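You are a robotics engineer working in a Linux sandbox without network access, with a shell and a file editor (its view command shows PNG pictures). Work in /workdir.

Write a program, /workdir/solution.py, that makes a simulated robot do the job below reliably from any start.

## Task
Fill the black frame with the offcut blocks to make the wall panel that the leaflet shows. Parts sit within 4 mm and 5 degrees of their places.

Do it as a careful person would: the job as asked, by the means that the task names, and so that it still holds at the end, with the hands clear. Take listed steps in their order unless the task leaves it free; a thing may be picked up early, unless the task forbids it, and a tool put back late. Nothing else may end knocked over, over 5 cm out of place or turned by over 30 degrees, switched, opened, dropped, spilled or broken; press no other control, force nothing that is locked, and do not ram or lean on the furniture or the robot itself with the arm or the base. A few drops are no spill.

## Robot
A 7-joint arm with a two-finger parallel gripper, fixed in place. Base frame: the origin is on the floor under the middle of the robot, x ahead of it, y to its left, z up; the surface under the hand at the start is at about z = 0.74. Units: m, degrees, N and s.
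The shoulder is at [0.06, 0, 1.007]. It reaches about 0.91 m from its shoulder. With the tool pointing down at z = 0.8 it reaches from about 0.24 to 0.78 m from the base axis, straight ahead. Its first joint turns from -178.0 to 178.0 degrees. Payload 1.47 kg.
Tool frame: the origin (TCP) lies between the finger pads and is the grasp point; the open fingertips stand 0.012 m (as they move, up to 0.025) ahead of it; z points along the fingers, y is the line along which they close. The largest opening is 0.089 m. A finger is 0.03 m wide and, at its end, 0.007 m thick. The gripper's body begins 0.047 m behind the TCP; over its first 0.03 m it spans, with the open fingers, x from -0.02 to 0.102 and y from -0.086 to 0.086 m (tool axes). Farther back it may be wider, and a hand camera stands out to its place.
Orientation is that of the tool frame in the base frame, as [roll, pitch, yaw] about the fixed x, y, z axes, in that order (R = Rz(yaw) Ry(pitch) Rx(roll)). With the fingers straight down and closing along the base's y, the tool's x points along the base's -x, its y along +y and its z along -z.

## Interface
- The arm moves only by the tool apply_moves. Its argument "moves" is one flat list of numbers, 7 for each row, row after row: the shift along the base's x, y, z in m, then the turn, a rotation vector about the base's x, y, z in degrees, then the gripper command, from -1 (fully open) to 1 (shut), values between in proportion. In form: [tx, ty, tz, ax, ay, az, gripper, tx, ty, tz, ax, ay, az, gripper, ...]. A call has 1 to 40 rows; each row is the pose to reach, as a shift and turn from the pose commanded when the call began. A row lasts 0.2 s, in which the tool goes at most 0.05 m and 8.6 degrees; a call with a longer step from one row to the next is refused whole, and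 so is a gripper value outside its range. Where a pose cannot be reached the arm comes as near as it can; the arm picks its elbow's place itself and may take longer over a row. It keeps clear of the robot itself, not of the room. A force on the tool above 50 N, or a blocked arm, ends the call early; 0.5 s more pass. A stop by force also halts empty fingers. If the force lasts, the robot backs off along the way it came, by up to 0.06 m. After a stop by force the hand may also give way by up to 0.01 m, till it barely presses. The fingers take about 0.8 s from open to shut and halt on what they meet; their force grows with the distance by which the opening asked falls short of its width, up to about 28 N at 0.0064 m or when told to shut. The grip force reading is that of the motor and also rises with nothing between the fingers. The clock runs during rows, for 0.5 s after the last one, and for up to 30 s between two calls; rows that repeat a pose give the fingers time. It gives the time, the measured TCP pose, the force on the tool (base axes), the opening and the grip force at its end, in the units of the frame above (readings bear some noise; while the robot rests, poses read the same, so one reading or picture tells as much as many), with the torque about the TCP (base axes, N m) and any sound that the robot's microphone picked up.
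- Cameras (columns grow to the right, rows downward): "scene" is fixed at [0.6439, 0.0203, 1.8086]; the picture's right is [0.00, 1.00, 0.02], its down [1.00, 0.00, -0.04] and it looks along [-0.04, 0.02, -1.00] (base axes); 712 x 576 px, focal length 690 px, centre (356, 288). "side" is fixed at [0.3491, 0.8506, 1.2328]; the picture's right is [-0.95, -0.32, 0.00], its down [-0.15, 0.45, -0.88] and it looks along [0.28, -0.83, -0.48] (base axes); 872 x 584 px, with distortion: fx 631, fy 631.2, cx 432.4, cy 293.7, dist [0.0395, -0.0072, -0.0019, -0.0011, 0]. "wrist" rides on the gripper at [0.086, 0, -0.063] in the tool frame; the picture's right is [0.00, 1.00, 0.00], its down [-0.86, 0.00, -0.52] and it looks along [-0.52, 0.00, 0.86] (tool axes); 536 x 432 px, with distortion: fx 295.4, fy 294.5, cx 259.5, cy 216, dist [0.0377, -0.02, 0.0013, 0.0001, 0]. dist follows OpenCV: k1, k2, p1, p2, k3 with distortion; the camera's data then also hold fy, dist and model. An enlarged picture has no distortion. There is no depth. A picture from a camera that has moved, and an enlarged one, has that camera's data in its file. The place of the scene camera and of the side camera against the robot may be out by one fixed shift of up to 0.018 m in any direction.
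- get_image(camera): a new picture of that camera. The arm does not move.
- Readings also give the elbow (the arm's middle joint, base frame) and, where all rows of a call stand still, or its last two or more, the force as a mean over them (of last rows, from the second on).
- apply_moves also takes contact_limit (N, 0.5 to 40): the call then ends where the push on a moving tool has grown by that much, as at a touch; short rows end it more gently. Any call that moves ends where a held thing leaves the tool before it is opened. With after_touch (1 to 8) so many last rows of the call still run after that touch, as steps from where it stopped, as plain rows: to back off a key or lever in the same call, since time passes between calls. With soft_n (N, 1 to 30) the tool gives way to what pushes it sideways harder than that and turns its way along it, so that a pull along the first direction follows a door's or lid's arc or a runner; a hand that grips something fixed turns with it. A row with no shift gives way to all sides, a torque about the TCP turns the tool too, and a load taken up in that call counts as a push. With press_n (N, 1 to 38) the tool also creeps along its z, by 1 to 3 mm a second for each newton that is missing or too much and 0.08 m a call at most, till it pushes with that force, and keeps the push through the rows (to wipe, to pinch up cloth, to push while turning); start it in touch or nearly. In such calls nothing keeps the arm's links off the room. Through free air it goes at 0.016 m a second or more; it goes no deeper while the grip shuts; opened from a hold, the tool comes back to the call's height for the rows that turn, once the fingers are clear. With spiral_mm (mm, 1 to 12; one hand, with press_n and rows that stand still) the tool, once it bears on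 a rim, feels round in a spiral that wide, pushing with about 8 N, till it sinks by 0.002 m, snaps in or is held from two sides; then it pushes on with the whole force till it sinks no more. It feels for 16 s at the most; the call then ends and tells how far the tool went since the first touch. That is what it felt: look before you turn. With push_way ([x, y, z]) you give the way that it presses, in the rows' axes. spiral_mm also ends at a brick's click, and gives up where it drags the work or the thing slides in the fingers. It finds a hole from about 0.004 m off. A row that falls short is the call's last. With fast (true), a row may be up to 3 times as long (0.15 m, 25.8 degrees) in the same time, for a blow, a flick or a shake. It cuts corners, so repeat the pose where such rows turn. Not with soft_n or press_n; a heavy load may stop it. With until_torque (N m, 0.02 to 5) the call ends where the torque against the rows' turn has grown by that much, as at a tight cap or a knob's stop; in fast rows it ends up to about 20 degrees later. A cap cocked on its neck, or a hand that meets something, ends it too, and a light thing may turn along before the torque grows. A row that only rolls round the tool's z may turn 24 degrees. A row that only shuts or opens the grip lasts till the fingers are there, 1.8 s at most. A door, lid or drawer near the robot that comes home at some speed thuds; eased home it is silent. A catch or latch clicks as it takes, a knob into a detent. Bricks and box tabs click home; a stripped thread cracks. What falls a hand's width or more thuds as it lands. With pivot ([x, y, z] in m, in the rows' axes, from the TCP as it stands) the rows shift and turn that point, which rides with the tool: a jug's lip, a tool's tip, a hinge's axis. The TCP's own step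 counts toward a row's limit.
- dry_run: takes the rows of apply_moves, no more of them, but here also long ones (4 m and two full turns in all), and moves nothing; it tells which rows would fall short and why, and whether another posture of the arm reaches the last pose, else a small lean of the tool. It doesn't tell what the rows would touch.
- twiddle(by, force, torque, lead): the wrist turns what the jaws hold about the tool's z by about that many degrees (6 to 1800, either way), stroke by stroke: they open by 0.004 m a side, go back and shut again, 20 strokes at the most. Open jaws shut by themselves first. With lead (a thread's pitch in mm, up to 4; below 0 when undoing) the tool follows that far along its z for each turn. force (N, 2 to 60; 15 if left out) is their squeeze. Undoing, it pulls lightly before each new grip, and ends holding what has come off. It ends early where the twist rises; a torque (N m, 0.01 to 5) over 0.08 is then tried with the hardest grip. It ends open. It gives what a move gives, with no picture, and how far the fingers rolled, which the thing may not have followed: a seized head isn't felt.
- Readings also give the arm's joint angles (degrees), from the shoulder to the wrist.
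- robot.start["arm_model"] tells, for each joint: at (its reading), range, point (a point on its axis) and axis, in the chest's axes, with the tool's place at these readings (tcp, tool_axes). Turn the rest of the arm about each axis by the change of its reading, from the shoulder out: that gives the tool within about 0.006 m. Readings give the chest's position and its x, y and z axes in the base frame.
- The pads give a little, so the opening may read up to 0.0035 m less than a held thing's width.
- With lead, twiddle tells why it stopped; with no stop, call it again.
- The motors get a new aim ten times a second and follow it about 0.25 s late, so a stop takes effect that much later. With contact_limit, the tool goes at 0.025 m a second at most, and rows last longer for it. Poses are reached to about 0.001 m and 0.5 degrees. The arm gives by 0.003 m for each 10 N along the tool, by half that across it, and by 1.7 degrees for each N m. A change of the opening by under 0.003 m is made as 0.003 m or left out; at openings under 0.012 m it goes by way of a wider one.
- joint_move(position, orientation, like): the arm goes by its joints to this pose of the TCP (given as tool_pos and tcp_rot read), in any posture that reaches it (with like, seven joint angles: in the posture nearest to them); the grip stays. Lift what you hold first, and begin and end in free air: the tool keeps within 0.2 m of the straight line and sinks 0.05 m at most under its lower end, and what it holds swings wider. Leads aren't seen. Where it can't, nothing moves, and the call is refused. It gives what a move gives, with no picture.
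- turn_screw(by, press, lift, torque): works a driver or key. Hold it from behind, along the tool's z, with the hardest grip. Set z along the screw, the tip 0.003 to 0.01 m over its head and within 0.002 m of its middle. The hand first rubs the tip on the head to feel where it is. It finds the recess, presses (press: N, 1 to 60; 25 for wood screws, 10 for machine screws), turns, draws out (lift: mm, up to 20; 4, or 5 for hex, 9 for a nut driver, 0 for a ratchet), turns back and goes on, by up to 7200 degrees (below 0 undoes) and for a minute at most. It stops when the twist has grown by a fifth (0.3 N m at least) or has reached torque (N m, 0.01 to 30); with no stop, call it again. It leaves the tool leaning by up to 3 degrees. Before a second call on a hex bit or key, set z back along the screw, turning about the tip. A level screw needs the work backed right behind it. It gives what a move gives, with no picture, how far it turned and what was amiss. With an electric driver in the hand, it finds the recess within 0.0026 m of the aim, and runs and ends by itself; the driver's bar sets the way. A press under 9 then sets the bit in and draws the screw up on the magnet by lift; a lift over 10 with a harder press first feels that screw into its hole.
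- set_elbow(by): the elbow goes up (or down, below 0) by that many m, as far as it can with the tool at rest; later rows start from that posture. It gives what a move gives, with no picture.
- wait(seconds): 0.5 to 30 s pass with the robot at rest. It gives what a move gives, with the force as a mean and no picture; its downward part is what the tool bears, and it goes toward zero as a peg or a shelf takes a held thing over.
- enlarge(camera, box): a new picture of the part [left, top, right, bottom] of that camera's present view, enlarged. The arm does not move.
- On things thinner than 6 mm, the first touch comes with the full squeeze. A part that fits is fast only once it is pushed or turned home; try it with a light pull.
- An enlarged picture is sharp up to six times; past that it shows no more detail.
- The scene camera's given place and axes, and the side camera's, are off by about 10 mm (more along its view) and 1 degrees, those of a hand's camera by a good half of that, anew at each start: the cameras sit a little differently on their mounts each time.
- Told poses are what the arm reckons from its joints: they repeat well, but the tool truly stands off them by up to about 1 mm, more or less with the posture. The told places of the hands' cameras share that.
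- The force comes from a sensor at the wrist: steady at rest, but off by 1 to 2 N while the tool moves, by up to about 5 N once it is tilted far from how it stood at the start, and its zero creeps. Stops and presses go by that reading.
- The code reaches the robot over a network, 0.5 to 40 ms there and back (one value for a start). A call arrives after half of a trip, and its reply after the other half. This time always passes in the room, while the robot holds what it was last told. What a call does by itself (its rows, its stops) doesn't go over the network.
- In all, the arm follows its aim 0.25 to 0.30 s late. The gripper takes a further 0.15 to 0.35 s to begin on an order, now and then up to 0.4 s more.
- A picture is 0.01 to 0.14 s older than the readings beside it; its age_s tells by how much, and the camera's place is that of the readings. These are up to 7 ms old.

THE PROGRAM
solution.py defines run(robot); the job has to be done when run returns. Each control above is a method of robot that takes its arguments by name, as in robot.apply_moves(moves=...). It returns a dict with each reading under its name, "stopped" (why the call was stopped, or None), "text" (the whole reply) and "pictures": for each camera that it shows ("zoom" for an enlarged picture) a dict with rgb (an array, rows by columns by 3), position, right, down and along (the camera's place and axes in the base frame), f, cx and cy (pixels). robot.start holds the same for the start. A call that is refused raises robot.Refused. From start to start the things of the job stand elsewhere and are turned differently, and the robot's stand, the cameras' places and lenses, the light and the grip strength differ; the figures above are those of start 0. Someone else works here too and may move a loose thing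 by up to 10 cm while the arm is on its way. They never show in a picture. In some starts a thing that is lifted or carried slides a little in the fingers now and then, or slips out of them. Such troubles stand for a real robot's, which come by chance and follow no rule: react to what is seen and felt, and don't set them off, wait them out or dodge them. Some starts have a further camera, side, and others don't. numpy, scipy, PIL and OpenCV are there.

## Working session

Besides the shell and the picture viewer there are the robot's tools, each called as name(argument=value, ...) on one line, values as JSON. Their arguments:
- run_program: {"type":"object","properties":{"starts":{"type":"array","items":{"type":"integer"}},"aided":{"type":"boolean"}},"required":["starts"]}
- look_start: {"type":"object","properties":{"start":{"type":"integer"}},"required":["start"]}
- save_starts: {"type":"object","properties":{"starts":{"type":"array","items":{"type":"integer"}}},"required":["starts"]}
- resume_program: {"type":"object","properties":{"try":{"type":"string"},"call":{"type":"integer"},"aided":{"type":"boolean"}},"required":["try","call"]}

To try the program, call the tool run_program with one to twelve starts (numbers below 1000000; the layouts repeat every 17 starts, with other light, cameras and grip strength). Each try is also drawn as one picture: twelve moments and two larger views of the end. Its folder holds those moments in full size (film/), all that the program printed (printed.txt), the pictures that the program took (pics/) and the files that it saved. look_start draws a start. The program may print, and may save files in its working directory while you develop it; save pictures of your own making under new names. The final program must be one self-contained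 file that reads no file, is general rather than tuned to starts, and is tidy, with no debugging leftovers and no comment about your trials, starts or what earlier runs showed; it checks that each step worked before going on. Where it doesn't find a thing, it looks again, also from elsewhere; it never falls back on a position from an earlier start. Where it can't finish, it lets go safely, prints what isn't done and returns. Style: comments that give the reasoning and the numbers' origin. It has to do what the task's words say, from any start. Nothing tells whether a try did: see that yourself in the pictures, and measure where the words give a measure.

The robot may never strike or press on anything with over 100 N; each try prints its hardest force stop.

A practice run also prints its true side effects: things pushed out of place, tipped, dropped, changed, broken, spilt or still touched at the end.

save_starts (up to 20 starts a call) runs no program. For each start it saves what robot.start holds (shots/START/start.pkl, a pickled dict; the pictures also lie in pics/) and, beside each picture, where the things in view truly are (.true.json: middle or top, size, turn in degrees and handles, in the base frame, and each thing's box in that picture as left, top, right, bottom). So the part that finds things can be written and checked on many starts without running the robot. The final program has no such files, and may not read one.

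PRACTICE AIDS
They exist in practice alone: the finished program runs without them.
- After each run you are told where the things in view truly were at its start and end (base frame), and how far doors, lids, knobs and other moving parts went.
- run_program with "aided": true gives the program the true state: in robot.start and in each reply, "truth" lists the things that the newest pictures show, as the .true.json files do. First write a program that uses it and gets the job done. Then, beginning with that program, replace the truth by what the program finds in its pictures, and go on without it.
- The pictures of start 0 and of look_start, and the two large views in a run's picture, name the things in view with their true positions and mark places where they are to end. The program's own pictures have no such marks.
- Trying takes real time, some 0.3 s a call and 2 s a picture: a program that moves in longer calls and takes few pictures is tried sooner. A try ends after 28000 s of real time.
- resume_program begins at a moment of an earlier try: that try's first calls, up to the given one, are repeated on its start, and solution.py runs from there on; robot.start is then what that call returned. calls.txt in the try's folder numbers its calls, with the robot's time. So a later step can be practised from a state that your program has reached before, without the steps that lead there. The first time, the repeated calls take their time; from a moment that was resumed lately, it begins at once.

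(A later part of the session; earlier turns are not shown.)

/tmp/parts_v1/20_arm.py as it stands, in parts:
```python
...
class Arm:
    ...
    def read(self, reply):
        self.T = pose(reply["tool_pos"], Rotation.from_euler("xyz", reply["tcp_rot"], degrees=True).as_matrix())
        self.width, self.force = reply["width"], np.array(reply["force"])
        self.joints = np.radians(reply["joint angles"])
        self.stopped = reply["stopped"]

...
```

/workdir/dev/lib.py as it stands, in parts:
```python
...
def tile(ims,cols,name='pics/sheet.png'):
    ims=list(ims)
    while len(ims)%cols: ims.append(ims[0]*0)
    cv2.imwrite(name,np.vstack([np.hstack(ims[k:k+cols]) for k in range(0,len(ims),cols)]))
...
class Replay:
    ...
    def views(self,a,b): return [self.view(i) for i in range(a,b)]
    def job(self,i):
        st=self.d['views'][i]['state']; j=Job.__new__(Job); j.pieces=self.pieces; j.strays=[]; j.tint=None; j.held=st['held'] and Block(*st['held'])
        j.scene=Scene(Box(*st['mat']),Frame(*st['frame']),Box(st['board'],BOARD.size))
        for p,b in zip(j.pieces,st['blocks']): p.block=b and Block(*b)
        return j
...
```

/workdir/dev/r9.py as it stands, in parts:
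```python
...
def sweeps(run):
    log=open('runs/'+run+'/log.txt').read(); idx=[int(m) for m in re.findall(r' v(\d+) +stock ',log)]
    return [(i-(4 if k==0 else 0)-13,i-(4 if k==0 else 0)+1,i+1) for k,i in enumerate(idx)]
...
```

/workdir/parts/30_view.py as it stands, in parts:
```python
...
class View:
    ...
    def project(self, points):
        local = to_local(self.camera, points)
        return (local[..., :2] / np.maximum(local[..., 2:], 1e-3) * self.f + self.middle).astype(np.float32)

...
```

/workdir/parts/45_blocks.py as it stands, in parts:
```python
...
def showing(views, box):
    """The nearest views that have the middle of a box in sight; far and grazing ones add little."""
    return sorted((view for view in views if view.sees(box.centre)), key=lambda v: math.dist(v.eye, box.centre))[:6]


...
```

```bash
cd /workdir && sed -n 1,270p parts/60_job.py
```

```text
# ------------------------------------------------------------------ the job

ROUNDS = 16   # three for the work itself, the rest for setbacks


class Trouble(Exception):
    """Something is not as it was last seen, or a step did not work."""


class Job:
    def __init__(self, robot):
        self.arm = Arm(robot)
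        self.camera = Camera(robot, self.arm)
        self.scene = None
        self.pieces, self.strays = [], []   # strays are blocks that the leaflet has no place for
        self.held = self.grasp = None       # the block in the hand, in the tool's axes, and its grasp
        self.tint = None                    # colours of the blocks less those of the leaflet
        self.calibrated = False

    def blocks(self, but=None):
        return [piece.block for piece in self.pieces if piece.block and piece is not but] + self.strays

    # ---- moving

    def hand(self, T, opening):
        return [box.carried_by(T) for box in hand_boxes(opening) + ([self.held] if self.held else [])]

    def can_pass(self, T):
        """Whether the arm reaches a pose in free air, with the hand clear of the leaflet."""
        boards = [self.scene.board] if self.scene else []
        return is_clear(self.hand(T, max(self.arm.opening, self.arm.width)), boards, 0.008) and self.arm.reaches(T)

    def can_work(self, T, opening, others, margin=0.0008):
        """Whether the hand fits at a pose down among the things."""
        scene, boxes = self.scene, [box.carried_by(T) for box in hand_boxes(opening)]
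        return (is_clear(boxes, [scene.table, scene.mat, scene.frame] + others, margin)
                and is_clear(boxes, [scene.board], 0.008) and self.arm.reaches(T))

    def raised(self, T):
        """The pose, lifted where need be till the hand and its load pass 15 mm over everything.

        No higher than that, so that a block that slips out does not fall far.
        """
        safe = max([TABLE + MAT + THICK] + [top_of(block) for block in self.blocks()]) + 0.015
        boxes = self.hand(T, min(self.arm.opening, self.arm.width))
        return shifted(T, UP * max(0.0, safe - min(box.corners()[:, 2].min() for box in boxes)))

    def travel(self, goal):
        """Lift the hand clear and take it to a pose over the things, round the leaflet if need be."""
        start, goal = self.raised(self.arm.aim), self.raised(goal)
        middle = (start[:3, 3] + goal[:3, 3]) / 2
        twists = [twist_and_lean(T)[0] for T in (start, goal)]
        routes = [[goal]]
        for radius, twist in itertools.product((0.55, 0.45, 0.35), (np.mean(twists), *twists)):
            place = np.r_[unit(middle[:2]) * radius, middle[2]]
            routes.append([tool_down(place, azimuth(place) + twist), goal])
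        for route in routes:
            path = [self.raised(T) for A, B in zip([start] + route, route) for T in path_between(A, B, 0.03)]
            if all(self.can_pass(T) for T in path[1::2]):
                break
        else:
            raise Trouble("there is no free way for the hand")
        if not self.arm.follow(path_between(self.arm.aim, start, 0.015) + path + [goal]):
            raise Trouble(f"the arm stopped on its way ({self.arm.stopped})")

    def within_reach(self, T):
        """A pose for looking, drawn in toward the middle of the arm's reach till it can be taken."""
        for _ in range(30):
            if self.can_pass(T):
                break
            T = shifted(T, 0.02 * unit(np.array([0.45, 0, T[2, 3]]) - T[:3, 3]))
        return T

    def look_from(self, T):
        self.travel(self.within_reach(T))
        return self.camera.take(self.held)

    def straighten_up(self):
        """Bring the elbow back up where it has wandered; that swings the hand, so do it high up."""
        if abs(self.arm.joints[2]) > np.radians(35):
            place = np.r_[unit(self.arm.T[:2, 3]) * 0.45, 1.05]
            self.travel(tool_down(place, azimuth(place) + twist_and_lean(self.arm.aim)[0]))
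            self.arm.unwind(self.arm.aim)

    # ---- looking

    def look_round(self):
        """Find the frame, the mat and the leaflet, and read the leaflet."""
        self.arm.unwind(tool_down((0.45, 0, 1.1), np.pi / 2))
        views = []
        for x, z in ((0.55, 1.17), (0.45, 1.2), (0.65, 1.12)):
            views += [self.look_from(tool_down((x, side * y, z), side * np.pi / 2))
                      for side, y in ((1, -0.1), (1, 0.2), (-1, 0.1), (-1, -0.2))]
            frame = search_frame(views, (0.2, -0.6), (1.0, 0.6))
            if frame:
                break
        else:
            raise Trouble("the frame is not to be seen")
        mat = find_mat(views, frame)
        self.scene = Scene(mat, frame, BOARD.carried_by(self.read_leaflet(mat)))

    def read_leaflet(self, mat):
        """The leaflet stands behind the mat.  Look at it from either side, and farther round if need be."""
        for shift, side in itertools.product((0, 0.2, -0.2, 0.4, -0.4), (-1, 1)):
            target = mat.centre + (0.27, shift, 0.12)
            self.straighten_up()
            view = self.look_from(self.camera.aimed(target + (-0.36, side * 0.22, 0.36), target))
            T = find_drawing(view)
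            if T is not None:
                outline = view.project(to_world(T, CORNERS * (0.25, 0.16, 0) + (0.02, 0, 0)))
                close = self.camera.take(None, outline.min(axis=0), outline.max(axis=0))
                self.pieces = read_drawing(close, fit_drawing(close, T)[0])
                if self.pieces:
                    return T
        self.pieces = []
        raise Trouble("the leaflet cannot be read")

    def along_mat(self, x, y, z, heading):
        """A tool pose over the mat: y runs along its length, and the heading counts from its depth."""
        mat = self.scene.mat
        T = level_pose(mat.centre, wrap(yaw_of(mat.T), np.pi / 2))
        return T @ tool_down((x, y, z), heading)

    def sweep(self, variant):
        """Views of the whole mat, out and back with the camera turned, so that it sees all from two sides."""
        self.straighten_up()
        self.arm.set_opening(WIDEST)
        half, views = self.scene.mat.size.max() / 2, []
        shift, height = ((0.0, 0.28), (0.05, 0.22), (-0.05, 0.25))[variant % 3]
        for side, x in ((-1, 0.07), (1, -0.04)):
            for y in np.linspace(half - 0.03, 0.10 - half, 7):
                views.append(self.look_from(self.along_mat(x + shift, side * y, height, side * np.pi / 2)))
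        return views

    def calibrate(self, views):
        """Find how the camera truly sits, from the frame and the plainest blocks seen from many places."""
        scene = self.scene
        views = views + [self.look_from(self.along_mat(x, y, 0.12, np.radians(heading))) for x, y, heading in
                         ((-0.02, -0.17, 90), (0.03, -0.2, 0), (0.03, 0.2, 0), (-0.02, 0.17, -90))]
        (frame,), _ = fit(views, [scene.frame], [Frame.LYING], (0.012, 0.008) + COARSE, calibrate=True)
        blocks = []
        for _, xy, yaw, top, length in top_faces(views[:-4], *self.area(), TABLE + MAT + np.array([THIN, THICK]), 0.7):
            block = lying(xy, yaw, TABLE + MAT, length, top - TABLE - MAT)
            if block.gap(scene.mat) < 0.001 and is_clear([block], blocks + [frame, scene.board], 0):
                blocks.append(block)
        things, _ = fit(views, [frame] + blocks, [Frame.SHADED] + [Block.FLAT] * len(blocks), COARSE, calibrate=True)
        frame, side = things[0], hanger_side(views, things[0])
        if abs(side) < 0.2:
            raise Trouble("the frame's hanger is not to be seen")
        scene.frame = frame if side > 0 else Frame(nudged(frame.T, (0, 0, 0, 0, 0, np.pi)), frame.size)
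        scene.mat, self.calibrated = find_mat(views[:-4], frame), True

    def area(self):
        """The mat and the strip of table round it."""
        corners = self.scene.mat.corners()
        return corners.min(axis=0) - 0.13, corners.max(axis=0) + 0.13

    def move_frame(self, frame):
        """Take a new place of the frame, and of the blocks that lie in it."""
        change = frame.T @ np.linalg.inv(self.scene.frame.T)
        for piece in self.pieces:
            if self.is_done(piece):
                piece.block = piece.block.carried_by(change)
        self.scene.frame = frame

    def refind_frame(self, views):
        old, loose = self.scene.frame, [p.block for p in self.pieces if p.block and not self.is_done(p)]
        frame = search_frame(views, old.centre - 0.33, old.centre + 0.33, loose + [self.scene.board])
        if frame is None:
            raise Trouble("the frame is not to be seen")
        yaw = yaw_of(old.T) + wrap(yaw_of(frame.T) - yaw_of(old.T), np.pi)
        self.move_frame(Frame(level_pose(frame.centre, yaw), old.size))
        self.move_frame(fit(views, [self.scene.frame], [Frame.LYING], COARSE[2:], self.blocks())[0][0])

    def take_stock(self, views):
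        """Check the known blocks against the views, search for the rest, and give each piece its block."""
        scene, known, blocks, owners = self.scene, self.blocks(), [], []
        for piece in (piece for piece in self.pieces if piece.block):
            block, rating = piece.block.refit(views, self.blocks(but=piece), COARSE[2:])
            note("known", str(piece), rating, block, piece.block) if rating < 0.55 else None
            if rating > (0.4 if block.gap(scene.frame) < 0 else 0.5):   # in the frame, neighbours hide its sides
                blocks.append(block)
                owners.append(piece)
        tops = TABLE + THIN + 0.013 * np.arange(6 if known else 3)   # a dropped block may lie on others
        if len(blocks) < len(self.pieces):
            blocks += scene.search(views, top_faces(views, *self.area(), tops, 0.18), blocks, len(self.pieces) - len(blocks))
        if not blocks:
            raise Trouble("no block is to be seen")
        colours = np.array([scene.colour(views, block, blocks) for block in blocks])
        printed = np.array([piece.colour for piece in self.pieces])
        tint = np.nanmean(colours, axis=0) - printed.mean(axis=0) if self.tint is None else self.tint
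        cost = np.nan_to_num(np.linalg.norm(colours - tint - printed[:, None], axis=2), nan=1.0)
        raw = cost.copy()
        if self.tint is not None:   # the light differs from place to place, so a known block keeps its piece
            for j, piece in enumerate(owners):
                cost[self.pieces.index(piece), j] /= 2
        cost = cost.clip(0, 0.3) + [[abs(block.size[0] - piece.length) > 0.005 or block.thin != piece.thin
                                     for block in blocks] for piece in self.pieces]
        pairs = [(i, j) for i, j in zip(*optimize.linear_sum_assignment(cost)) if cost[i, j] < 0.3]
        note("colours", np.array([raw[i, j] for i, j in pairs]))
        for i, piece in enumerate(self.pieces):
            piece.block = next((blocks[j] for k, j in pairs if k == i), None)
        self.strays = [block for j, block in enumerate(blocks)
                       if all(j != k for _, k in pairs) and block.rating(views, []) > 0.6]
        if len(pairs) == len(self.pieces) and self.tint is None:
            self.tint = np.mean([colours[j] - printed[i] for i, j in pairs], axis=0)

    def survey(self, variant):
        """See afresh where everything lies."""
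        if not self.pieces:
            self.look_round()
        views = self.sweep(variant)
        self.refind_frame(views)
        if not self.calibrated:
            self.calibrate(views)
        self.take_stock(views)
        note("stock", self)
        for piece in self.pieces:
            if piece.block is None:
                raise Trouble(f"{piece} is not to be seen")

    def is_done(self, piece):
        """Whether its block lies in its place.  One that is 2.5 mm to the side would ride on a rib."""
        if piece.block is None or not piece.block.flat:
            return False
        T = np.linalg.inv(self.scene.frame.T) @ piece.block.T
        return (abs(T[0, 3] - piece.x) < 0.0035 and abs(T[1, 3] - piece.y) < 0.0025
                and abs(wrap(yaw_of(T), np.pi)) < np.radians(4) and abs(piece.block.gap(self.scene.floor)) < 0.001)

    # ---- picking up

    def choose_grasp(self, block, others, heading=0.0, plain=False):
        """The plainest grasp that is free; of the two ways round, the one that turns the hand less."""
        def turning(grasp):
            return grasp.cost + 0.01 * abs(twist_and_lean(block.T @ grasp.on_block)[0] - heading)

        for grasp in sorted([Grasp(block, 0), Grasp(block, 2)] if plain else grasps(block), key=turning):
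            T = block.T @ grasp.on_block
            if (self.can_work(T, grasp.opening, others) and self.can_work(T, grasp.width, others)
                    and self.can_work(backed_off(T, HOVER / 2), grasp.opening, others)
                    and self.can_pass(self.raised(backed_off(T, HOVER))) and self.can_pass(shifted(T, UP * 0.06))):
                return grasp
        return None

    def pick(self, piece, heading):
        """Take the piece's block from where it lies."""
        arm, others = self.arm, self.blocks(but=piece)
        grasp = self.choose_grasp(piece.block, others, heading)
        if grasp is None:
            raise Trouble(f"there is no way to take hold of {piece}")
        arm.opening = grasp.opening
        self.travel(backed_off(piece.block.T @ grasp.on_block, HOVER))
        block, rating = piece.block.refit([self.camera.take()], others)
        note("look", rating, block, piece.block)
        if rating < 0.5:
            piece.block = None
            raise Trouble(f"{piece} is no longer where it was")
        piece.block, T = block, block.T @ grasp.on_block
        arm.move(backed_off(T, (arm.T[2, 3] - T[2, 3]) / -T[2, 2]))
        if not arm.feel(T):
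            raise Trouble(f"the fingers met something on the way down to {piece}")
        arm.set_opening(grasp.width - 0.012)   # well short of its width, for the full force
        if not -0.005 < arm.width - grasp.width < 0.002:
            raise Trouble(f"the fingers did not close on {piece}")
        self.held, piece.block = block.carried_by(np.linalg.inv(arm.T)), None
        self.held.T[1, 3] = 0   # the pads have centred it
        self.grasp = grasp
        note("held", arm.width, grasp.cost, self.held)
```

```bash
cd /workdir && sed -n 271,520p parts/60_job.py; cat dev/tail.py dev/lib.py dev/ed.py dev/show.sh dev/f.sh
```

```text
    def holding(self):
        """Empty fingers close 12 mm further, and the pads give by 3.5 mm at the most."""
        return self.held is not None and self.arm.width > self.grasp.width - 0.006

    # ---- setting down

    def see_held(self, view):
        """Measure how the block sits in the fingers."""
        if not self.holding():
            raise Trouble("a block slipped from the fingers")
        view.held, spread = [], Block.HELD if self.grasp.plain else Block.LOOSE
        (block,), _ = fit([view], [self.held.carried_by(view.tool)], [spread], (0.007,) + COARSE)
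        rating, view.held = block.rating([view], []), [block]
        note("in hand", rating, block.carried_by(np.linalg.inv(view.tool)), self.held)
        if rating > 0.45:
            self.held = block.carried_by(np.linalg.inv(view.tool))
        return rating > 0.45

    def tool_for(self, T):
        """The tool pose that puts the held block at T, with the camera toward T's x if it holds it plainly."""
        flip = level_pose((0, 0, 0), 0 if self.held.T[0, 0] > 0 else np.pi)
        return T @ flip @ np.linalg.inv(self.held.T)

    def height_over(self, level):
        return self.held.carried_by(self.arm.T).corners()[:, 2].min() - level

    def release(self):
        """Let go and lift the fingers clear; gives the block as it was left."""
        block = self.held.carried_by(self.arm.T)
        self.arm.set_opening(self.grasp.width + 0.010)
        self.held = None
        self.arm.move(self.raised(backed_off(self.arm.aim, HOVER)), 0.015)
        return block

    def free_place(self, taken):
        """The nearest pose on the mat where the held block can be set down, and then taken plainly."""
        scene, others, here = self.scene, self.blocks() + taken, self.arm.T
        spots = Ground(*self.area(), 0.015).points(TABLE + MAT + 0.01).reshape(-1, 3)
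        room = np.min([thing.distance(spots) for thing in others + [scene.frame]], axis=0)
        spots = spots[(room > WIDTH / 2 + 0.012) & (scene.mat.distance(spots - UP * 0.01) < 0.001)]
        along = yaw_of(scene.mat.T) + np.arange(8) * np.pi / 4
        for spot, yaw in sorted(itertools.product(spots, along), key=lambda way: math.dist(way[0], here[:3, 3])
                                + 0.03 * abs(wrap(way[1] - yaw_of(here)))):
            block = lying(spot[:2], yaw, TABLE + MAT, *self.held.size[::2])
            on_mat = np.all(np.abs(to_local(scene.mat.T, block.corners())[:, :2]) < scene.mat.size[:2] / 2 - 0.005)
            if on_mat and is_clear([block], others + [scene.frame], 0.012):
                T = self.tool_for(block.T)
                if (self.can_work(T, self.grasp.opening, others) and self.can_pass(self.raised(backed_off(T, HOVER)))
                        and self.can_pass(self.raised(T)) and self.choose_grasp(block, others, plain=True)):
                    return block.T
        raise Trouble("there is no free place on the mat")

    def set_aside(self):
        """Lay the held block flat on a free part of the mat; gives the block."""
        self.travel(self.arm.aim)
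        self.see_held(self.camera.take(self.held))
        taken = []
        for _ in range(5):
            place = self.free_place(taken)
            self.travel(self.tool_for(place))
            seen = self.see_held(self.camera.take(self.held))
            self.travel(self.tool_for(place))
            self.arm.feel(shifted(self.tool_for(place), -UP * 0.006), slow=0.016)
            note("aside", self.height_over(TABLE + MAT) * 1000, place[:3, 3] * 1000)
            if self.height_over(TABLE + MAT) < (0.004 if seen else 0.008):
                block = self.release()
                return lying(block.centre[:2], yaw_of(block.T), TABLE + MAT, *block.size[::2])
            taken.append(Box(place, self.held.size + (0.03, 0.03, 0)))   # something has been put there
        raise Trouble("there is no free place on the mat")

    def row_start(self, row):
        """The end (-1 or 1 along the frame's x) from which a row is filled.

        The camera must be on that side, to see the joint, and the last joint allows only some headings.
        """
        frame = self.scene.frame.T
        places = [frame @ pose((x, row_middle(row), 0.03)) for x in (-0.12, 0.12)]

        def strain(end):
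            heading = yaw_of(frame) + (np.pi if end < 0 else 0)
            return max(abs(twist_and_lean(tool_down(T[:3, 3], heading))[0]) for T in places)

        begun = [np.sign(piece.x) for piece in self.pieces if piece.row == row and self.is_done(piece)
                 and abs(piece.x) + piece.length / 2 > ROW_UNITS * UNIT / 2 - 0.001]
        return begun[0] if len(begun) == 1 else min((-1, 1), key=strain)

    def beside(self, piece, side):
        """The piece next to this one toward an end of the row, or None at the rim."""
        joint = piece.x + side * piece.length / 2
        return next((other for other in self.pieces if other.row == piece.row
                     and abs(other.x - side * other.length / 2 - joint) < 0.001), None)

    def limit(self, piece, side):
        """How far toward an end of the row the piece's middle can go (along the frame's x), or None."""
        other = self.beside(piece, side)
        if other is None:
            return side * (INSIDE[0] - piece.length) / 2
        if self.is_done(other):
            return to_local(self.scene.frame.T, other.block.centre)[0] - side * (other.length + piece.length) / 2
        return None

    def seat(self, piece, end):
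        """Where the block goes down into its channel, and how far it is then pushed toward the row's start.

        A row has 2 mm to spare.  Each block goes down clear of the last and is pushed up to it,
        so that all the spare room is left for the row's last block.
        """
        back, front = self.limit(piece, end), self.limit(piece, -end)
        if back is None:
            x, push = piece.x, 0.0
        elif front is None:
            x, push = back - end * 0.0025, 0.0031
        else:
            x, push = (back + front) / 2, 0.0
        z = top_of(self.scene.floor) + self.held.size[2] / 2 - self.scene.frame.centre[2]
        return self.scene.frame.T @ level_pose((x, piece.y, z), np.pi if end < 0 else 0), push

    def see_frame(self, view, piece):
        """Measure the frame and the piece's neighbours in a view from close over its place."""
        near_by = [p for p in (self.beside(piece, -1), self.beside(piece, 1)) if p and self.is_done(p)]
        (frame,), doubt = fit([view], [self.scene.frame], [Frame.NUDGED], COARSE[1:], self.blocks())
        share = agreement(frame.edges([view], 0.0015, self.blocks()), 0.0008)
        note("frame", share, doubt[0][[0, 1, 5]] * 1000, frame, self.scene.frame)
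        if share < 0.4 or doubt[0, 1] > 0.0008 or (doubt[0, 0] > 0.0008 and not near_by):
            raise Trouble("the frame is no longer where it was")
        self.move_frame(frame)
        for other in near_by:
            block, rating = other.block.refit([view], self.blocks(but=other), COARSE[2:])
            note("neighbour", rating, block, other.block)
            other.block = block
            if rating < 0.4 or not self.is_done(other):
                raise Trouble(f"{other} is no longer in its place")

    def place(self, piece, end):
        """Set the held block into its place; False where it sits too badly in the fingers for that."""
        arm = self.arm
        self.travel(self.tool_for(self.seat(piece, end)[0]))
        for _ in range(5):
            view = self.camera.take(self.held)
            seen = self.see_held(view)
            self.see_frame(view, piece)
            seat, push = self.seat(piece, end)
            T = self.tool_for(seat)
            if not seen or not self.can_work(T, WIDTH + 0.010, self.blocks(), margin=-0.002):
                return False
            above = shifted(T, UP * (arm.aim[2, 3] - T[2, 3]))
            far_off = math.dist(above[:3, 3], arm.T[:3, 3]) > 0.005 or np.trace(above[:3, :3].T @ arm.T[:3, :3]) < 2.997
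            self.travel(above)
            if far_off:
                continue
            floor, down = top_of(self.scene.floor), shifted(T, -UP * 0.003)
            arm.feel(down, slow=0.013)
            note("down", self.height_over(floor) * 1000, arm.force, to_local(seat, self.held.carried_by(arm.T).centre) * 1000)
            if 0.0022 < self.height_over(floor) < DEPTH - 0.0005:   # on a bevel: a firmer push lets it slide in
                arm.feel(down, limit=8.0, slow=0.013)
                note("again", self.height_over(floor) * 1000, arm.force)
            if self.holding() and self.height_over(floor) < 0.0022:
                if push:
                    arm.move(shifted(arm.aim, seat[:3, 0] * push + UP * 0.0008), 0.0016)
                    note("pushed", arm.force, to_local(seat, self.held.carried_by(arm.T).centre) * 1000)
                block = self.release()
                self.check_placed(piece, lying(block.centre[:2], yaw_of(block.T), floor, *block.size[::2]))
                return True
            self.travel(above)
        raise Trouble(f"{piece} does not go into its place")

    def check_placed(self, piece, block):
        view, piece.block = self.camera.take(), block
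        self.see_frame(view, piece)
        piece.block, rating = block.refit([view], self.blocks(but=piece), COARSE[2:])
        note("placed", rating, (to_local(self.scene.frame.T, piece.block.centre)[:2] - (piece.x, piece.y)) * 1000,
             np.degrees(wrap(yaw_of(piece.block.T) - yaw_of(self.scene.frame.T), np.pi)))
        if rating < 0.45 or not self.is_done(piece):
            raise Trouble(f"{piece} did not stay in its place")

    # ---- the whole

    def left(self):
        return [piece for piece in self.pieces if not self.is_done(piece)]

    def in_the_way(self):
        """The piece whose block lies highest on the frame or on another block, or None."""
        def covers(piece):
            below = Box(shifted(piece.block.T, -UP * 0.005), piece.block.size - (0.006, 0.006, 0))
            return not is_clear([below], self.blocks(but=piece) + [self.scene.frame], 0)

        return max(filter(covers, self.left()), key=lambda piece: top_of(piece.block), default=None)

    def next_piece(self):
        """Thin rows first, as the leaflet says, each from its start; gives the piece and that end."""
        row = min(self.left(), key=lambda piece: (not piece.thin, piece.row)).row
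        end = self.row_start(row)
        return max((piece for piece in self.left() if piece.row == row), key=lambda piece: piece.x * end), end

    def lay_next(self):
        """Move one block: into its place if it is due and can be held plainly, else aside."""
        due, end = self.next_piece()
        piece = self.in_the_way() or due
        note("lay", str(piece), end)
        self.straighten_up()
        frame = self.scene.frame
        self.pick(piece, wrap(yaw_of(frame.T) + (np.pi if end < 0 else 0) - azimuth(frame.centre)))
        if not (piece is due and self.grasp.plain and self.place(piece, end)):
            piece.block = self.set_aside()

    def free_hand(self):
        """After a setback: lay down what is held, and lift the open hand well clear."""
        arm = self.arm
        arm.set_opening(arm.opening)   # time for the fingers to close, if the block has gone
        if self.holding():
            try:
                self.set_aside()
            except Trouble:
                if self.holding():   # wherever it is, lower it till it rests on something
                    arm.feel(shifted(arm.aim, -UP * self.height_over(TABLE)))
        self.held = None
        arm.set_opening(max(arm.opening, arm.width + 0.012, WIDTH + 0.010))
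        arm.move(shifted(backed_off(arm.aim, 0.03), UP * max(0.0, TABLE + 0.11 - arm.aim[2, 3])), 0.015)

    def build(self):
        """Survey, lay the thin rows, survey, lay the thick rows, survey; a setback costs a further round."""
        for variant in range(ROUNDS):
            try:
                self.survey(variant)
                if not self.left():
                    return
                thin = self.next_piece()[0].thin
                for _ in range(2 * len(self.pieces)):
                    if not any(piece.thin == thin for piece in self.left()):
                        break
                    self.lay_next()
            except Trouble as trouble:
                print(f"Setback: {trouble}.")
                self.free_hand()


def run(robot):
    job = Job(robot)
    try:
        job.build()
    except robot.Refused as refusal:
        print(f"The robot refused a call: {refusal}")
        job.free_hand()
    if not job.pieces:
        print("Not done: the frame or the leaflet was not found, so no block has been laid.")
    for piece in job.left():
        print(f"Not done: {piece}.")


# ---- dev only
import pickle, time, traceback
np.set_printoptions(precision=2, suppress=True, linewidth=170)
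_S = {"views": [], "t0": time.time(), "calls": 0, "job": None, "sim": 0}
def _fmt(x):
    if isinstance(x, (float, np.floating)): return "%.3f" % x if abs(x) < 0.1 else "%.2f" % x
    return str(x)
def note(tag, *a):
    a = list(a)
    if len(a) >= 2 and isinstance(a[-1], Box) and isinstance(a[-2], Box):
        D = np.linalg.inv(a[-1].T) @ a[-2].T
        a[-2:] = ["d", D[:3, 3] * 1000, np.degrees(turn_of(D[:3, :3])), "t%.1f" % (a[-2].size[2] * 1000)]
    elif a and isinstance(a[-1], Box):
        a[-1:] = [a[-1].centre * 1000]
    if tag == "stock":
        j = a[0]
        a = ["mount", j.camera.mount.error * 1000, "frame", j.scene.frame.centre * 1000, np.degrees(yaw_of(j.scene.frame.T)), j.scene.frame.size * 1000,
             "missing", [str(p) for p in j.pieces if not p.block], "strays", [(b.centre * 1000).round().tolist() + [b.size[0]] for b in j.strays],
             "leaning", [(round(p.length * 1000), round(np.degrees(tilt_of(p.block.T)))) for p in j.pieces if p.block and not p.block.flat],
             "".join("n" if p.thin else "K" for p in j.pieces)]
    _S["log"].write("%5.0f %5.0f v%-3d %s %s\n" % (time.time() - _S["t0"], _S["sim"], len(_S["views"]) - 1, tag, " ".join(_fmt(x) for x in a))); _S["log"].flush()
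_take, _read, _init, _run, _tinit = Camera.take, Arm.read, Job.__init__, run, Trouble.__init__
def _take2(self, *a, **k):
    v = _take(self, *a, **k); j = _S["job"]
    state = None if j.scene is None else dict(frame=(j.scene.frame.T, j.scene.frame.size), mat=(j.scene.mat.T, j.scene.mat.size), board=j.scene.board.T,
        blocks=[p.block and (p.block.T.copy(), p.block.size) for p in j.pieces], held=j.held and (j.held.T.copy(), j.held.size))
    _S["views"].append(dict(png=cv2.imencode(".png", v.rgb)[1], told=v.told, f=v.f, middle=v.middle, tool=v.tool, width=self.arm.width, mount=self.mount.error.copy(), state=state))
    return v
def _read2(self, reply):
    _read(self, reply); _S["sim"] = reply["time"]
    if self.stopped and "as much as was asked" not in str(self.stopped): note("STOP", self.stopped, np.degrees(self.joints).round())
def _init2(self, robot): _S["job"] = self; _init(self, robot)
def _tinit2(self, *a): _tinit(self, *a); note("TROUBLE", *a)
Camera.take, Arm.read, Job.__init__, Trouble.__init__ = _take2, _read2, _init2, _tinit2
def run(robot):
    _S.update(views=[], t0=time.time(), log=open("log.txt", "w"))
    try:
        _run(robot)
    except Exception:
        note("CRASH", traceback.format_exc()); print(traceback.format_exc()[-600:])
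    j = _S["job"]
    note("end", sum(j.is_done(p) for p in j.pieces))
    pickle.dump(dict(views=_S["views"], mount=j.camera.mount.error, pieces=[(p.row, p.first, round(p.length / UNIT), p.thin, p.colour) for p in j.pieces]), open("views.pkl", "wb"))
import glob,pickle,time,sys,re,json
sys.path.insert(0,'/workdir')
for _f in sorted(glob.glob('/workdir/parts/*.py')): exec(compile(open(_f).read(),_f,'exec'))
from dump import truth
np.set_printoptions(precision=3,suppress=True,linewidth=170)
def load(path):
    S,m=pickle.load(open(path,'rb')); mount=Mount(); V={}
    for tag,T,w,p in S: V.setdefault(tag,[]).append(View(p,mount,T,w))
    return V,mount
def datasets(): return [(int(re.search(r'start(\d+)',p).group(1)),p) for p in sorted(glob.glob('/workdir/runs/00[89]_start*/shots.pkl'))]
def draw(view,boxes,scale=1,col=(0,255,0)):
    im=cv2.resize(view.rgb[:,:,::-1].copy(),None,fx=scale,fy=scale,interpolation=cv2.INTER_CUBIC)
    for b in boxes:
        p,w,k=box_edges(b,view.eye,0.0015,0.003)
        for u,kk in zip(view.project(p),k):
            if kk==1 and abs(u).max()<5000: cv2.circle(im,tuple(((u+.5)*scale).astype(int)),0,col,-1)
    return im
def tile(ims,cols,name='pics/sheet.png'):
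    ims=list(ims)
    while len(ims)%cols: ims.append(ims[0]*0)
    cv2.imwrite(name,np.vstack([np.hstack(ims[k:k+cols]) for k in range(0,len(ims),cols)]))
def note(*a): pass
class Replay:
    def __init__(self,path):
        self.d=d=pickle.load(open(path+'/views.pkl','rb')); self.mount=Mount(); self.mount.correct(d['mount']); self.n=len(d['views'])
        self.pieces=[Piece(*p) for p in d['pieces']]
    def view(self,i):
        s=self.d['views'][i]; T=s['told']; st=s['state']
        p=dict(rgb=cv2.imdecode(s['png'],1),position=T[:3,3],right=T[:3,0],down=T[:3,1],along=T[:3,2],f=s['f'],cx=s['middle'][0]+.5,cy=s['middle'][1]+.5)
        return View(p,self.mount,s['tool'],s['width'],Block(*st['held']) if st and st['held'] else None)
    def views(self,a,b): return [self.view(i) for i in range(a,b)]
    def job(self,i):
        st=self.d['views'][i]['state']; j=Job.__new__(Job); j.pieces=self.pieces; j.strays=[]; j.tint=None; j.held=st['held'] and Block(*st['held'])
        j.scene=Scene(Box(*st['mat']),Frame(*st['frame']),Box(st['board'],BOARD.size))
        for p,b in zip(j.pieces,st['blocks']): p.block=b and Block(*b)
        return j
def crop(v,b,others=(),reach=.0015,half=66,scale=3):
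    c=v.project(b.centre); M=np.float32([[scale,0,(half-c[0])*scale],[0,scale,(half-c[1])*scale]])
    im=cv2.warpAffine(v.rgb[:,:,::-1],M,(int(2*half*scale),)*2,flags=cv2.INTER_CUBIC)
    im=(255*(im/255.)**.7).astype(np.uint8)
    e=b.edges([v],reach,others)[0]
    for p,q,k,h in zip(v.project(e.points),v.project(e.points+e.normals*e.offset[:,None]),e.prior,e.hits(.0008)):
        if k==1:
            cv2.circle(im,tuple(((p-c+half)*scale).astype(int)),2,(0,255,0) if h>.6 else (0,0,255),-1)
            cv2.line(im,tuple(((p-c+half)*scale).astype(int)),tuple(((q-c+half)*scale).astype(int)),(255,0,255))
    if hasattr(b,'rating'): cv2.putText(im,'%.2f'%b.rating([v],others),(5,20),0,.7,(0,255,255),2)
    return im
def overlay(v,things,others=(),reach=.0015,scale=2,gamma=.6):
    im=cv2.resize(v.rgb[:,:,::-1].copy(),None,fx=scale,fy=scale,interpolation=cv2.INTER_CUBIC); im=(255*(im/255.)**gamma).astype(np.uint8)
    for b in things:
        for e in b.edges([v],reach,[o for o in others if o is not b]):
            for p,q,k,h in zip(v.project(e.points),v.project(e.points+e.normals*e.offset[:,None]*5),e.prior,e.hits(.0008)):
                if k==1:
                    a,c=(tuple(((u+.5)*scale).astype(int)) for u in (p,q))
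                    cv2.line(im,a,c,(255,0,255)); cv2.circle(im,a,2,(0,255,0) if h>.6 else (0,0,255),-1)
    return im
def dry_job(R,i,start=0):
    j=R.job(i); st=pickle.load(open(f'/workdir/shots/{start%17}/start.pkl','rb'))
    class Rob: pass
    r=Rob(); r.start=st; j.arm=Arm(r); s=R.d['views'][i]; j.arm.T=s['tool']; j.arm.aim=s['tool'].copy(); j.arm.width=j.arm.opening=s['width']; j.camera=Camera.__new__(Camera); j.camera.mount=R.mount
    return j
class Ed:
    def __init__(self,name):
        import glob; self.p=glob.glob('/workdir/parts/'+name+'*')[0]; self.s=open(self.p).read()
    def rep(self,a,b):
        assert self.s.count(a)==1,(a,self.s.count(a)); self.s=self.s.replace(a,b); return self
    def between(self,a,b,new):
        i=self.s.index(a); j=self.s.index(b,i) if b else len(self.s); self.s=self.s[:i]+new+self.s[j:]; return self
    def save(self): open(self.p,'w').write(self.s)
#!/bin/sh
# short digest of run logs
for d in "$@"; do echo "== $d"; grep -E " (stock|TROUBLE|STOP|CRASH|aside|again|known|end) |Error" $d/log.txt | sed -e 's/ mm from the left//g; s/ mm block of//g; s/ nnnnKKKKnnnKKKKnnnn//; s/mount \[[^]]*\]//; s/  */ /g' | cut -c1-${W:-200}; done
#!/bin/sh
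awk -v a=$2 -v b=$3 '{v=substr($3,2)+0} v>=a&&v<=b' runs/$1/log.txt | sed -e 's/ mm from the left//g; s/ mm block of//g; s/  */ /g' | cut -d' ' -f3- | cut -c1-${W:-130}
```

View /workdir/start0/pics/000_scene.png

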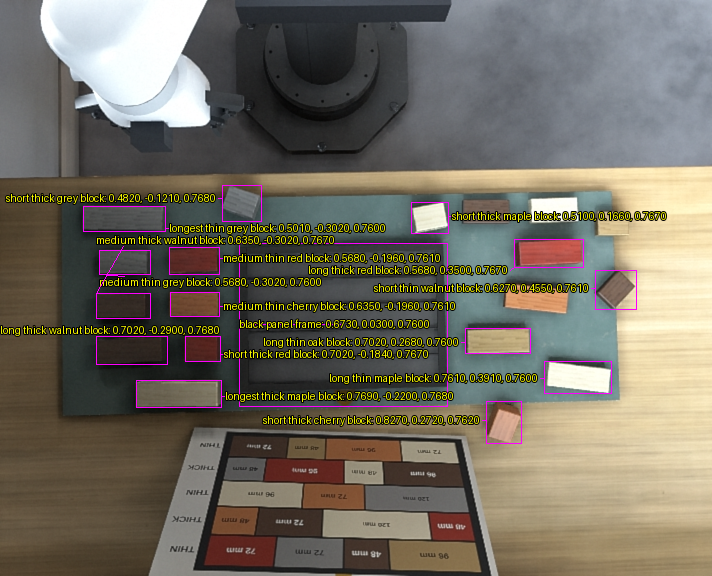

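```bash
cd /workdir && cat dev/r9.py dev/r11.py; cat dump.py | head -30
```

```text
exec(open('dev/lib.py').read())
np.set_printoptions(precision=2)
def sweeps(run):
    log=open('runs/'+run+'/log.txt').read(); idx=[int(m) for m in re.findall(r' v(\d+) +stock ',log)]
    return [(i-(4 if k==0 else 0)-13,i-(4 if k==0 else 0)+1,i+1) for k,i in enumerate(idx)]
if __name__=='__main__':
  for run in sys.argv[1:]:
    R=Replay('runs/'+run); S=sweeps(run); pres=[];abse=[];dev=[];col=[]
    for a,b,nx in [S[0],S[1],S[len(S)//2],S[-1]]:
        V=R.views(a,b); j=R.job(min(nx,R.n-1)); F=j.scene.frame
        done=[p for p in j.pieces if j.is_done(p)]
        for p in done: p.block=Seated(p.block.T,p.block.size)
        for p in j.pieces:
            o=j.blocks(but=p)
            if p in done:
                q,r=p.block.refit(V,o,COARSE[2:]); pres.append(r); dev.append(np.r_[to_local(p.block.T,q.centre)[:2]*1e3,np.degrees(yaw_of(q.T)-yaw_of(p.block.T))])
                if not p.thin or len(done)<19: pass
            elif a>10:
                g=lying(to_world(F.T,(p.x,p.y,0))[:2],yaw_of(F.T),top_of(j.scene.floor),p.length,THIN if p.thin else THICK,Seated); abse.append(g.refit(V,o,COARSE[2:])[1])
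        if all(p.block for p in j.pieces):
            C=np.array([j.scene.colour(V,p.block,j.blocks()) for p in j.pieces]); P=np.array([p.colour for p in j.pieces]); D=np.linalg.norm((C-C.mean(0)+P.mean(0))[None]-P[:,None],axis=2)
            same=np.array([[p.length==q.length and p.thin==q.thin and p is not q for q in j.pieces] for p in j.pieces])
            col.append('%.2f/%.2f'%(np.diag(D).max(),min((D[i,k]**2+D[k,i]**2-D[i,i]**2-D[k,k]**2)**.5 for i,k in np.argwhere(same))))
    print(run,'present',np.sort(pres)[:5],np.median(pres).round(2),'absent',np.sort(abse)[::-1][:5],'dev max',np.abs(dev).max(0),'colour worst/swap margin',col)
exec(open('dev/r9.py').read().split("if __name__")[0])
N='oak96 wal48 grey72 red72 RED48 MAP120 WAL72 CHE48 grey120 che72 map96 WAL96 MAP48 RED96 GREY48 map72 che96 oak48 wal72'.split()
for run in sys.argv[1:]:
    R=Replay('runs/'+run); S=sweeps(run)
    for a,b,nx in S:
        j=R.job(min(nx,R.n-1))
        if all(p.block for p in j.pieces): break
    V=R.views(a,b); C=np.array([j.scene.colour(V,p.block,j.blocks()) for p in j.pieces]); P=np.array([p.colour for p in j.pieces])
    C-=C.mean(0); P-=P.mean(0); D=np.linalg.norm(C[None]-P[:,None],axis=2)
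    same=np.array([[p.length==q.length and p.thin==q.thin and p is not q for q in j.pieces] for p in j.pieces])
    M=sorted((2*(P[i]-P[k])@(C[i]-C[k]),i,k) for i,k in np.argwhere(same) if i<k)
    print(run,'gain',(C*P).sum(0)/(P*P).sum(0))
    for m,i,k in M[:2]: print('   ',N[i],N[k],'%.2f'%m**.5,P[i]-P[k],C[i]-C[k])
    w=np.diag(D).argmax(); print('    worst',N[w],P[w],C[w])
import json,glob,pickle,sys
import numpy as np
def truth(i):
    d={}
    for f in glob.glob(f'shots/{i}/pics/*.true.json'):
        for t in json.load(open(f))['things']:
            d[t['name']]=t
    return d
if __name__=='__main__':
  names={}
  for i in range(17):
    d=truth(i)
    s=pickle.load(open(f'shots/{i}/start.pkl','rb'))
    f=d.get('black panel frame')
    print(i,len(d),'frame',f and (f['centre'],f['yaw'],f['tilt']),'tool',s['tool_pos'],s['tcp_rot'],list(s['pictures']), s['chest position'])
    print('    scene',s['pictures']['scene']['position'],s['pictures']['scene']['f'],'wrist f',s['pictures']['wrist']['f'],s['pictures']['wrist']['rgb'].shape, s['joint angles'])
    for n,t in d.items():
        names.setdefault(n,[]).append(t)
        if t['tilt'] or (abs(t['foot_top_z'][0]-f['foot_top_z'][0])>0.001): print('      ',n,t['centre'],t['yaw'],t['tilt'],t['foot_top_z'])
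  for n,l in sorted(names.items()):
    c=np.array([t['centre'] for t in l])
    print(n,len(l),set(tuple(t['size']) for t in l),c.min(0),c.max(0), 'rmax',np.hypot(c[:,0],c[:,1]).max().round(3))
```

```bash
cd /workdir && python3 dev/r11.py 011_start8 012_start17 012_start20 012_start21 012_start23
cat > dev/r12.py <<'E'
exec(open('dev/r9.py').read().split("if __name__")[0])
N='oak96 wal48 grey72 red72 RED48 MAP120 WAL72 CHE48 grey120 che72 map96 WAL96 MAP48 RED96 GREY48 map72 che96 oak48 wal72'.split()
ims=[]
for run in sys.argv[1:]:
    R=Replay('runs/'+run); S=sweeps(run)
    for a,b,nx in S:
        j=R.job(min(nx,R.n-1))
        if all(p.block for p in j.pieces): break
    V=R.views(a,b)
    for k in (2,15,14,12):
        b=j.pieces[k].block
        for v in showing(V,b)[:2]:
            c=v.project(b.centre); half=60; scale=1.4
            M=np.float32([[scale,0,(half-c[0])*scale],[0,scale,(half-c[1])*scale]])
            im=cv2.warpAffine(v.rgb[:,:,::-1],M,(int(2*half*scale),)*2,flags=cv2.INTER_CUBIC)
            cv2.putText(im,N[k]+' '+run[-2:],(3,14),0,.5,(0,255,255),1); ims.append(im)
tile(ims,8)
E
python3 dev/r12.py 011_start8 012_start17 012_start20 012_start21 012_start23
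```

```text
011_start8 gain [0.77 0.87 0.86]
    grey72 map72 0.19 [-0.15 -0.05 -0.14] [-0.08  0.01 -0.04]
    MAP48 GREY48 0.21 [0.16 0.04 0.13] [ 0.11 -0.01  0.04]
    worst RED48 [-0.14  0.55  0.24] [-0.1   0.44  0.18]
012_start17 gain [0.83 0.86 0.76]
    grey72 map72 0.24 [-0.15 -0.04 -0.13] [-0.14  0.02 -0.08]
    MAP48 GREY48 0.28 [0.18 0.03 0.12] [0.13 0.01 0.11]
    worst CHE48 [-0.01  0.13  0.28] [ 0.05  0.   -0.  ]
012_start20 gain [0.79 0.82 0.81]
    grey72 map72 0.26 [-0.17 -0.03 -0.12] [-0.14 -0.02 -0.08]
    MAP48 GREY48 0.27 [0.19 0.02 0.11] [0.13 0.02 0.1 ]
    worst red72 [-0.18  0.54  0.24] [-0.14  0.38  0.13]
012_start21 gain [0.77 0.77 0.78]
    MAP48 GREY48 0.18 [0.17 0.03 0.12] [0.05 0.01 0.05]
    grey72 map72 0.26 [-0.16 -0.04 -0.13] [-0.14 -0.02 -0.08]
    worst RED48 [-0.15  0.55  0.25] [-0.05  0.38  0.12]
012_start23 gain [0.66 0.83 0.86]
    grey72 map72 0.12 [-0.24 -0.01 -0.1 ] [-0.04  0.03  0.03]
    MAP48 GREY48 0.18 [0.24 0.01 0.09] [ 0.08 -0.03 -0.03]
    worst map72 [ 0.29 -0.24 -0.19] [ 0.12 -0.23 -0.24]
```

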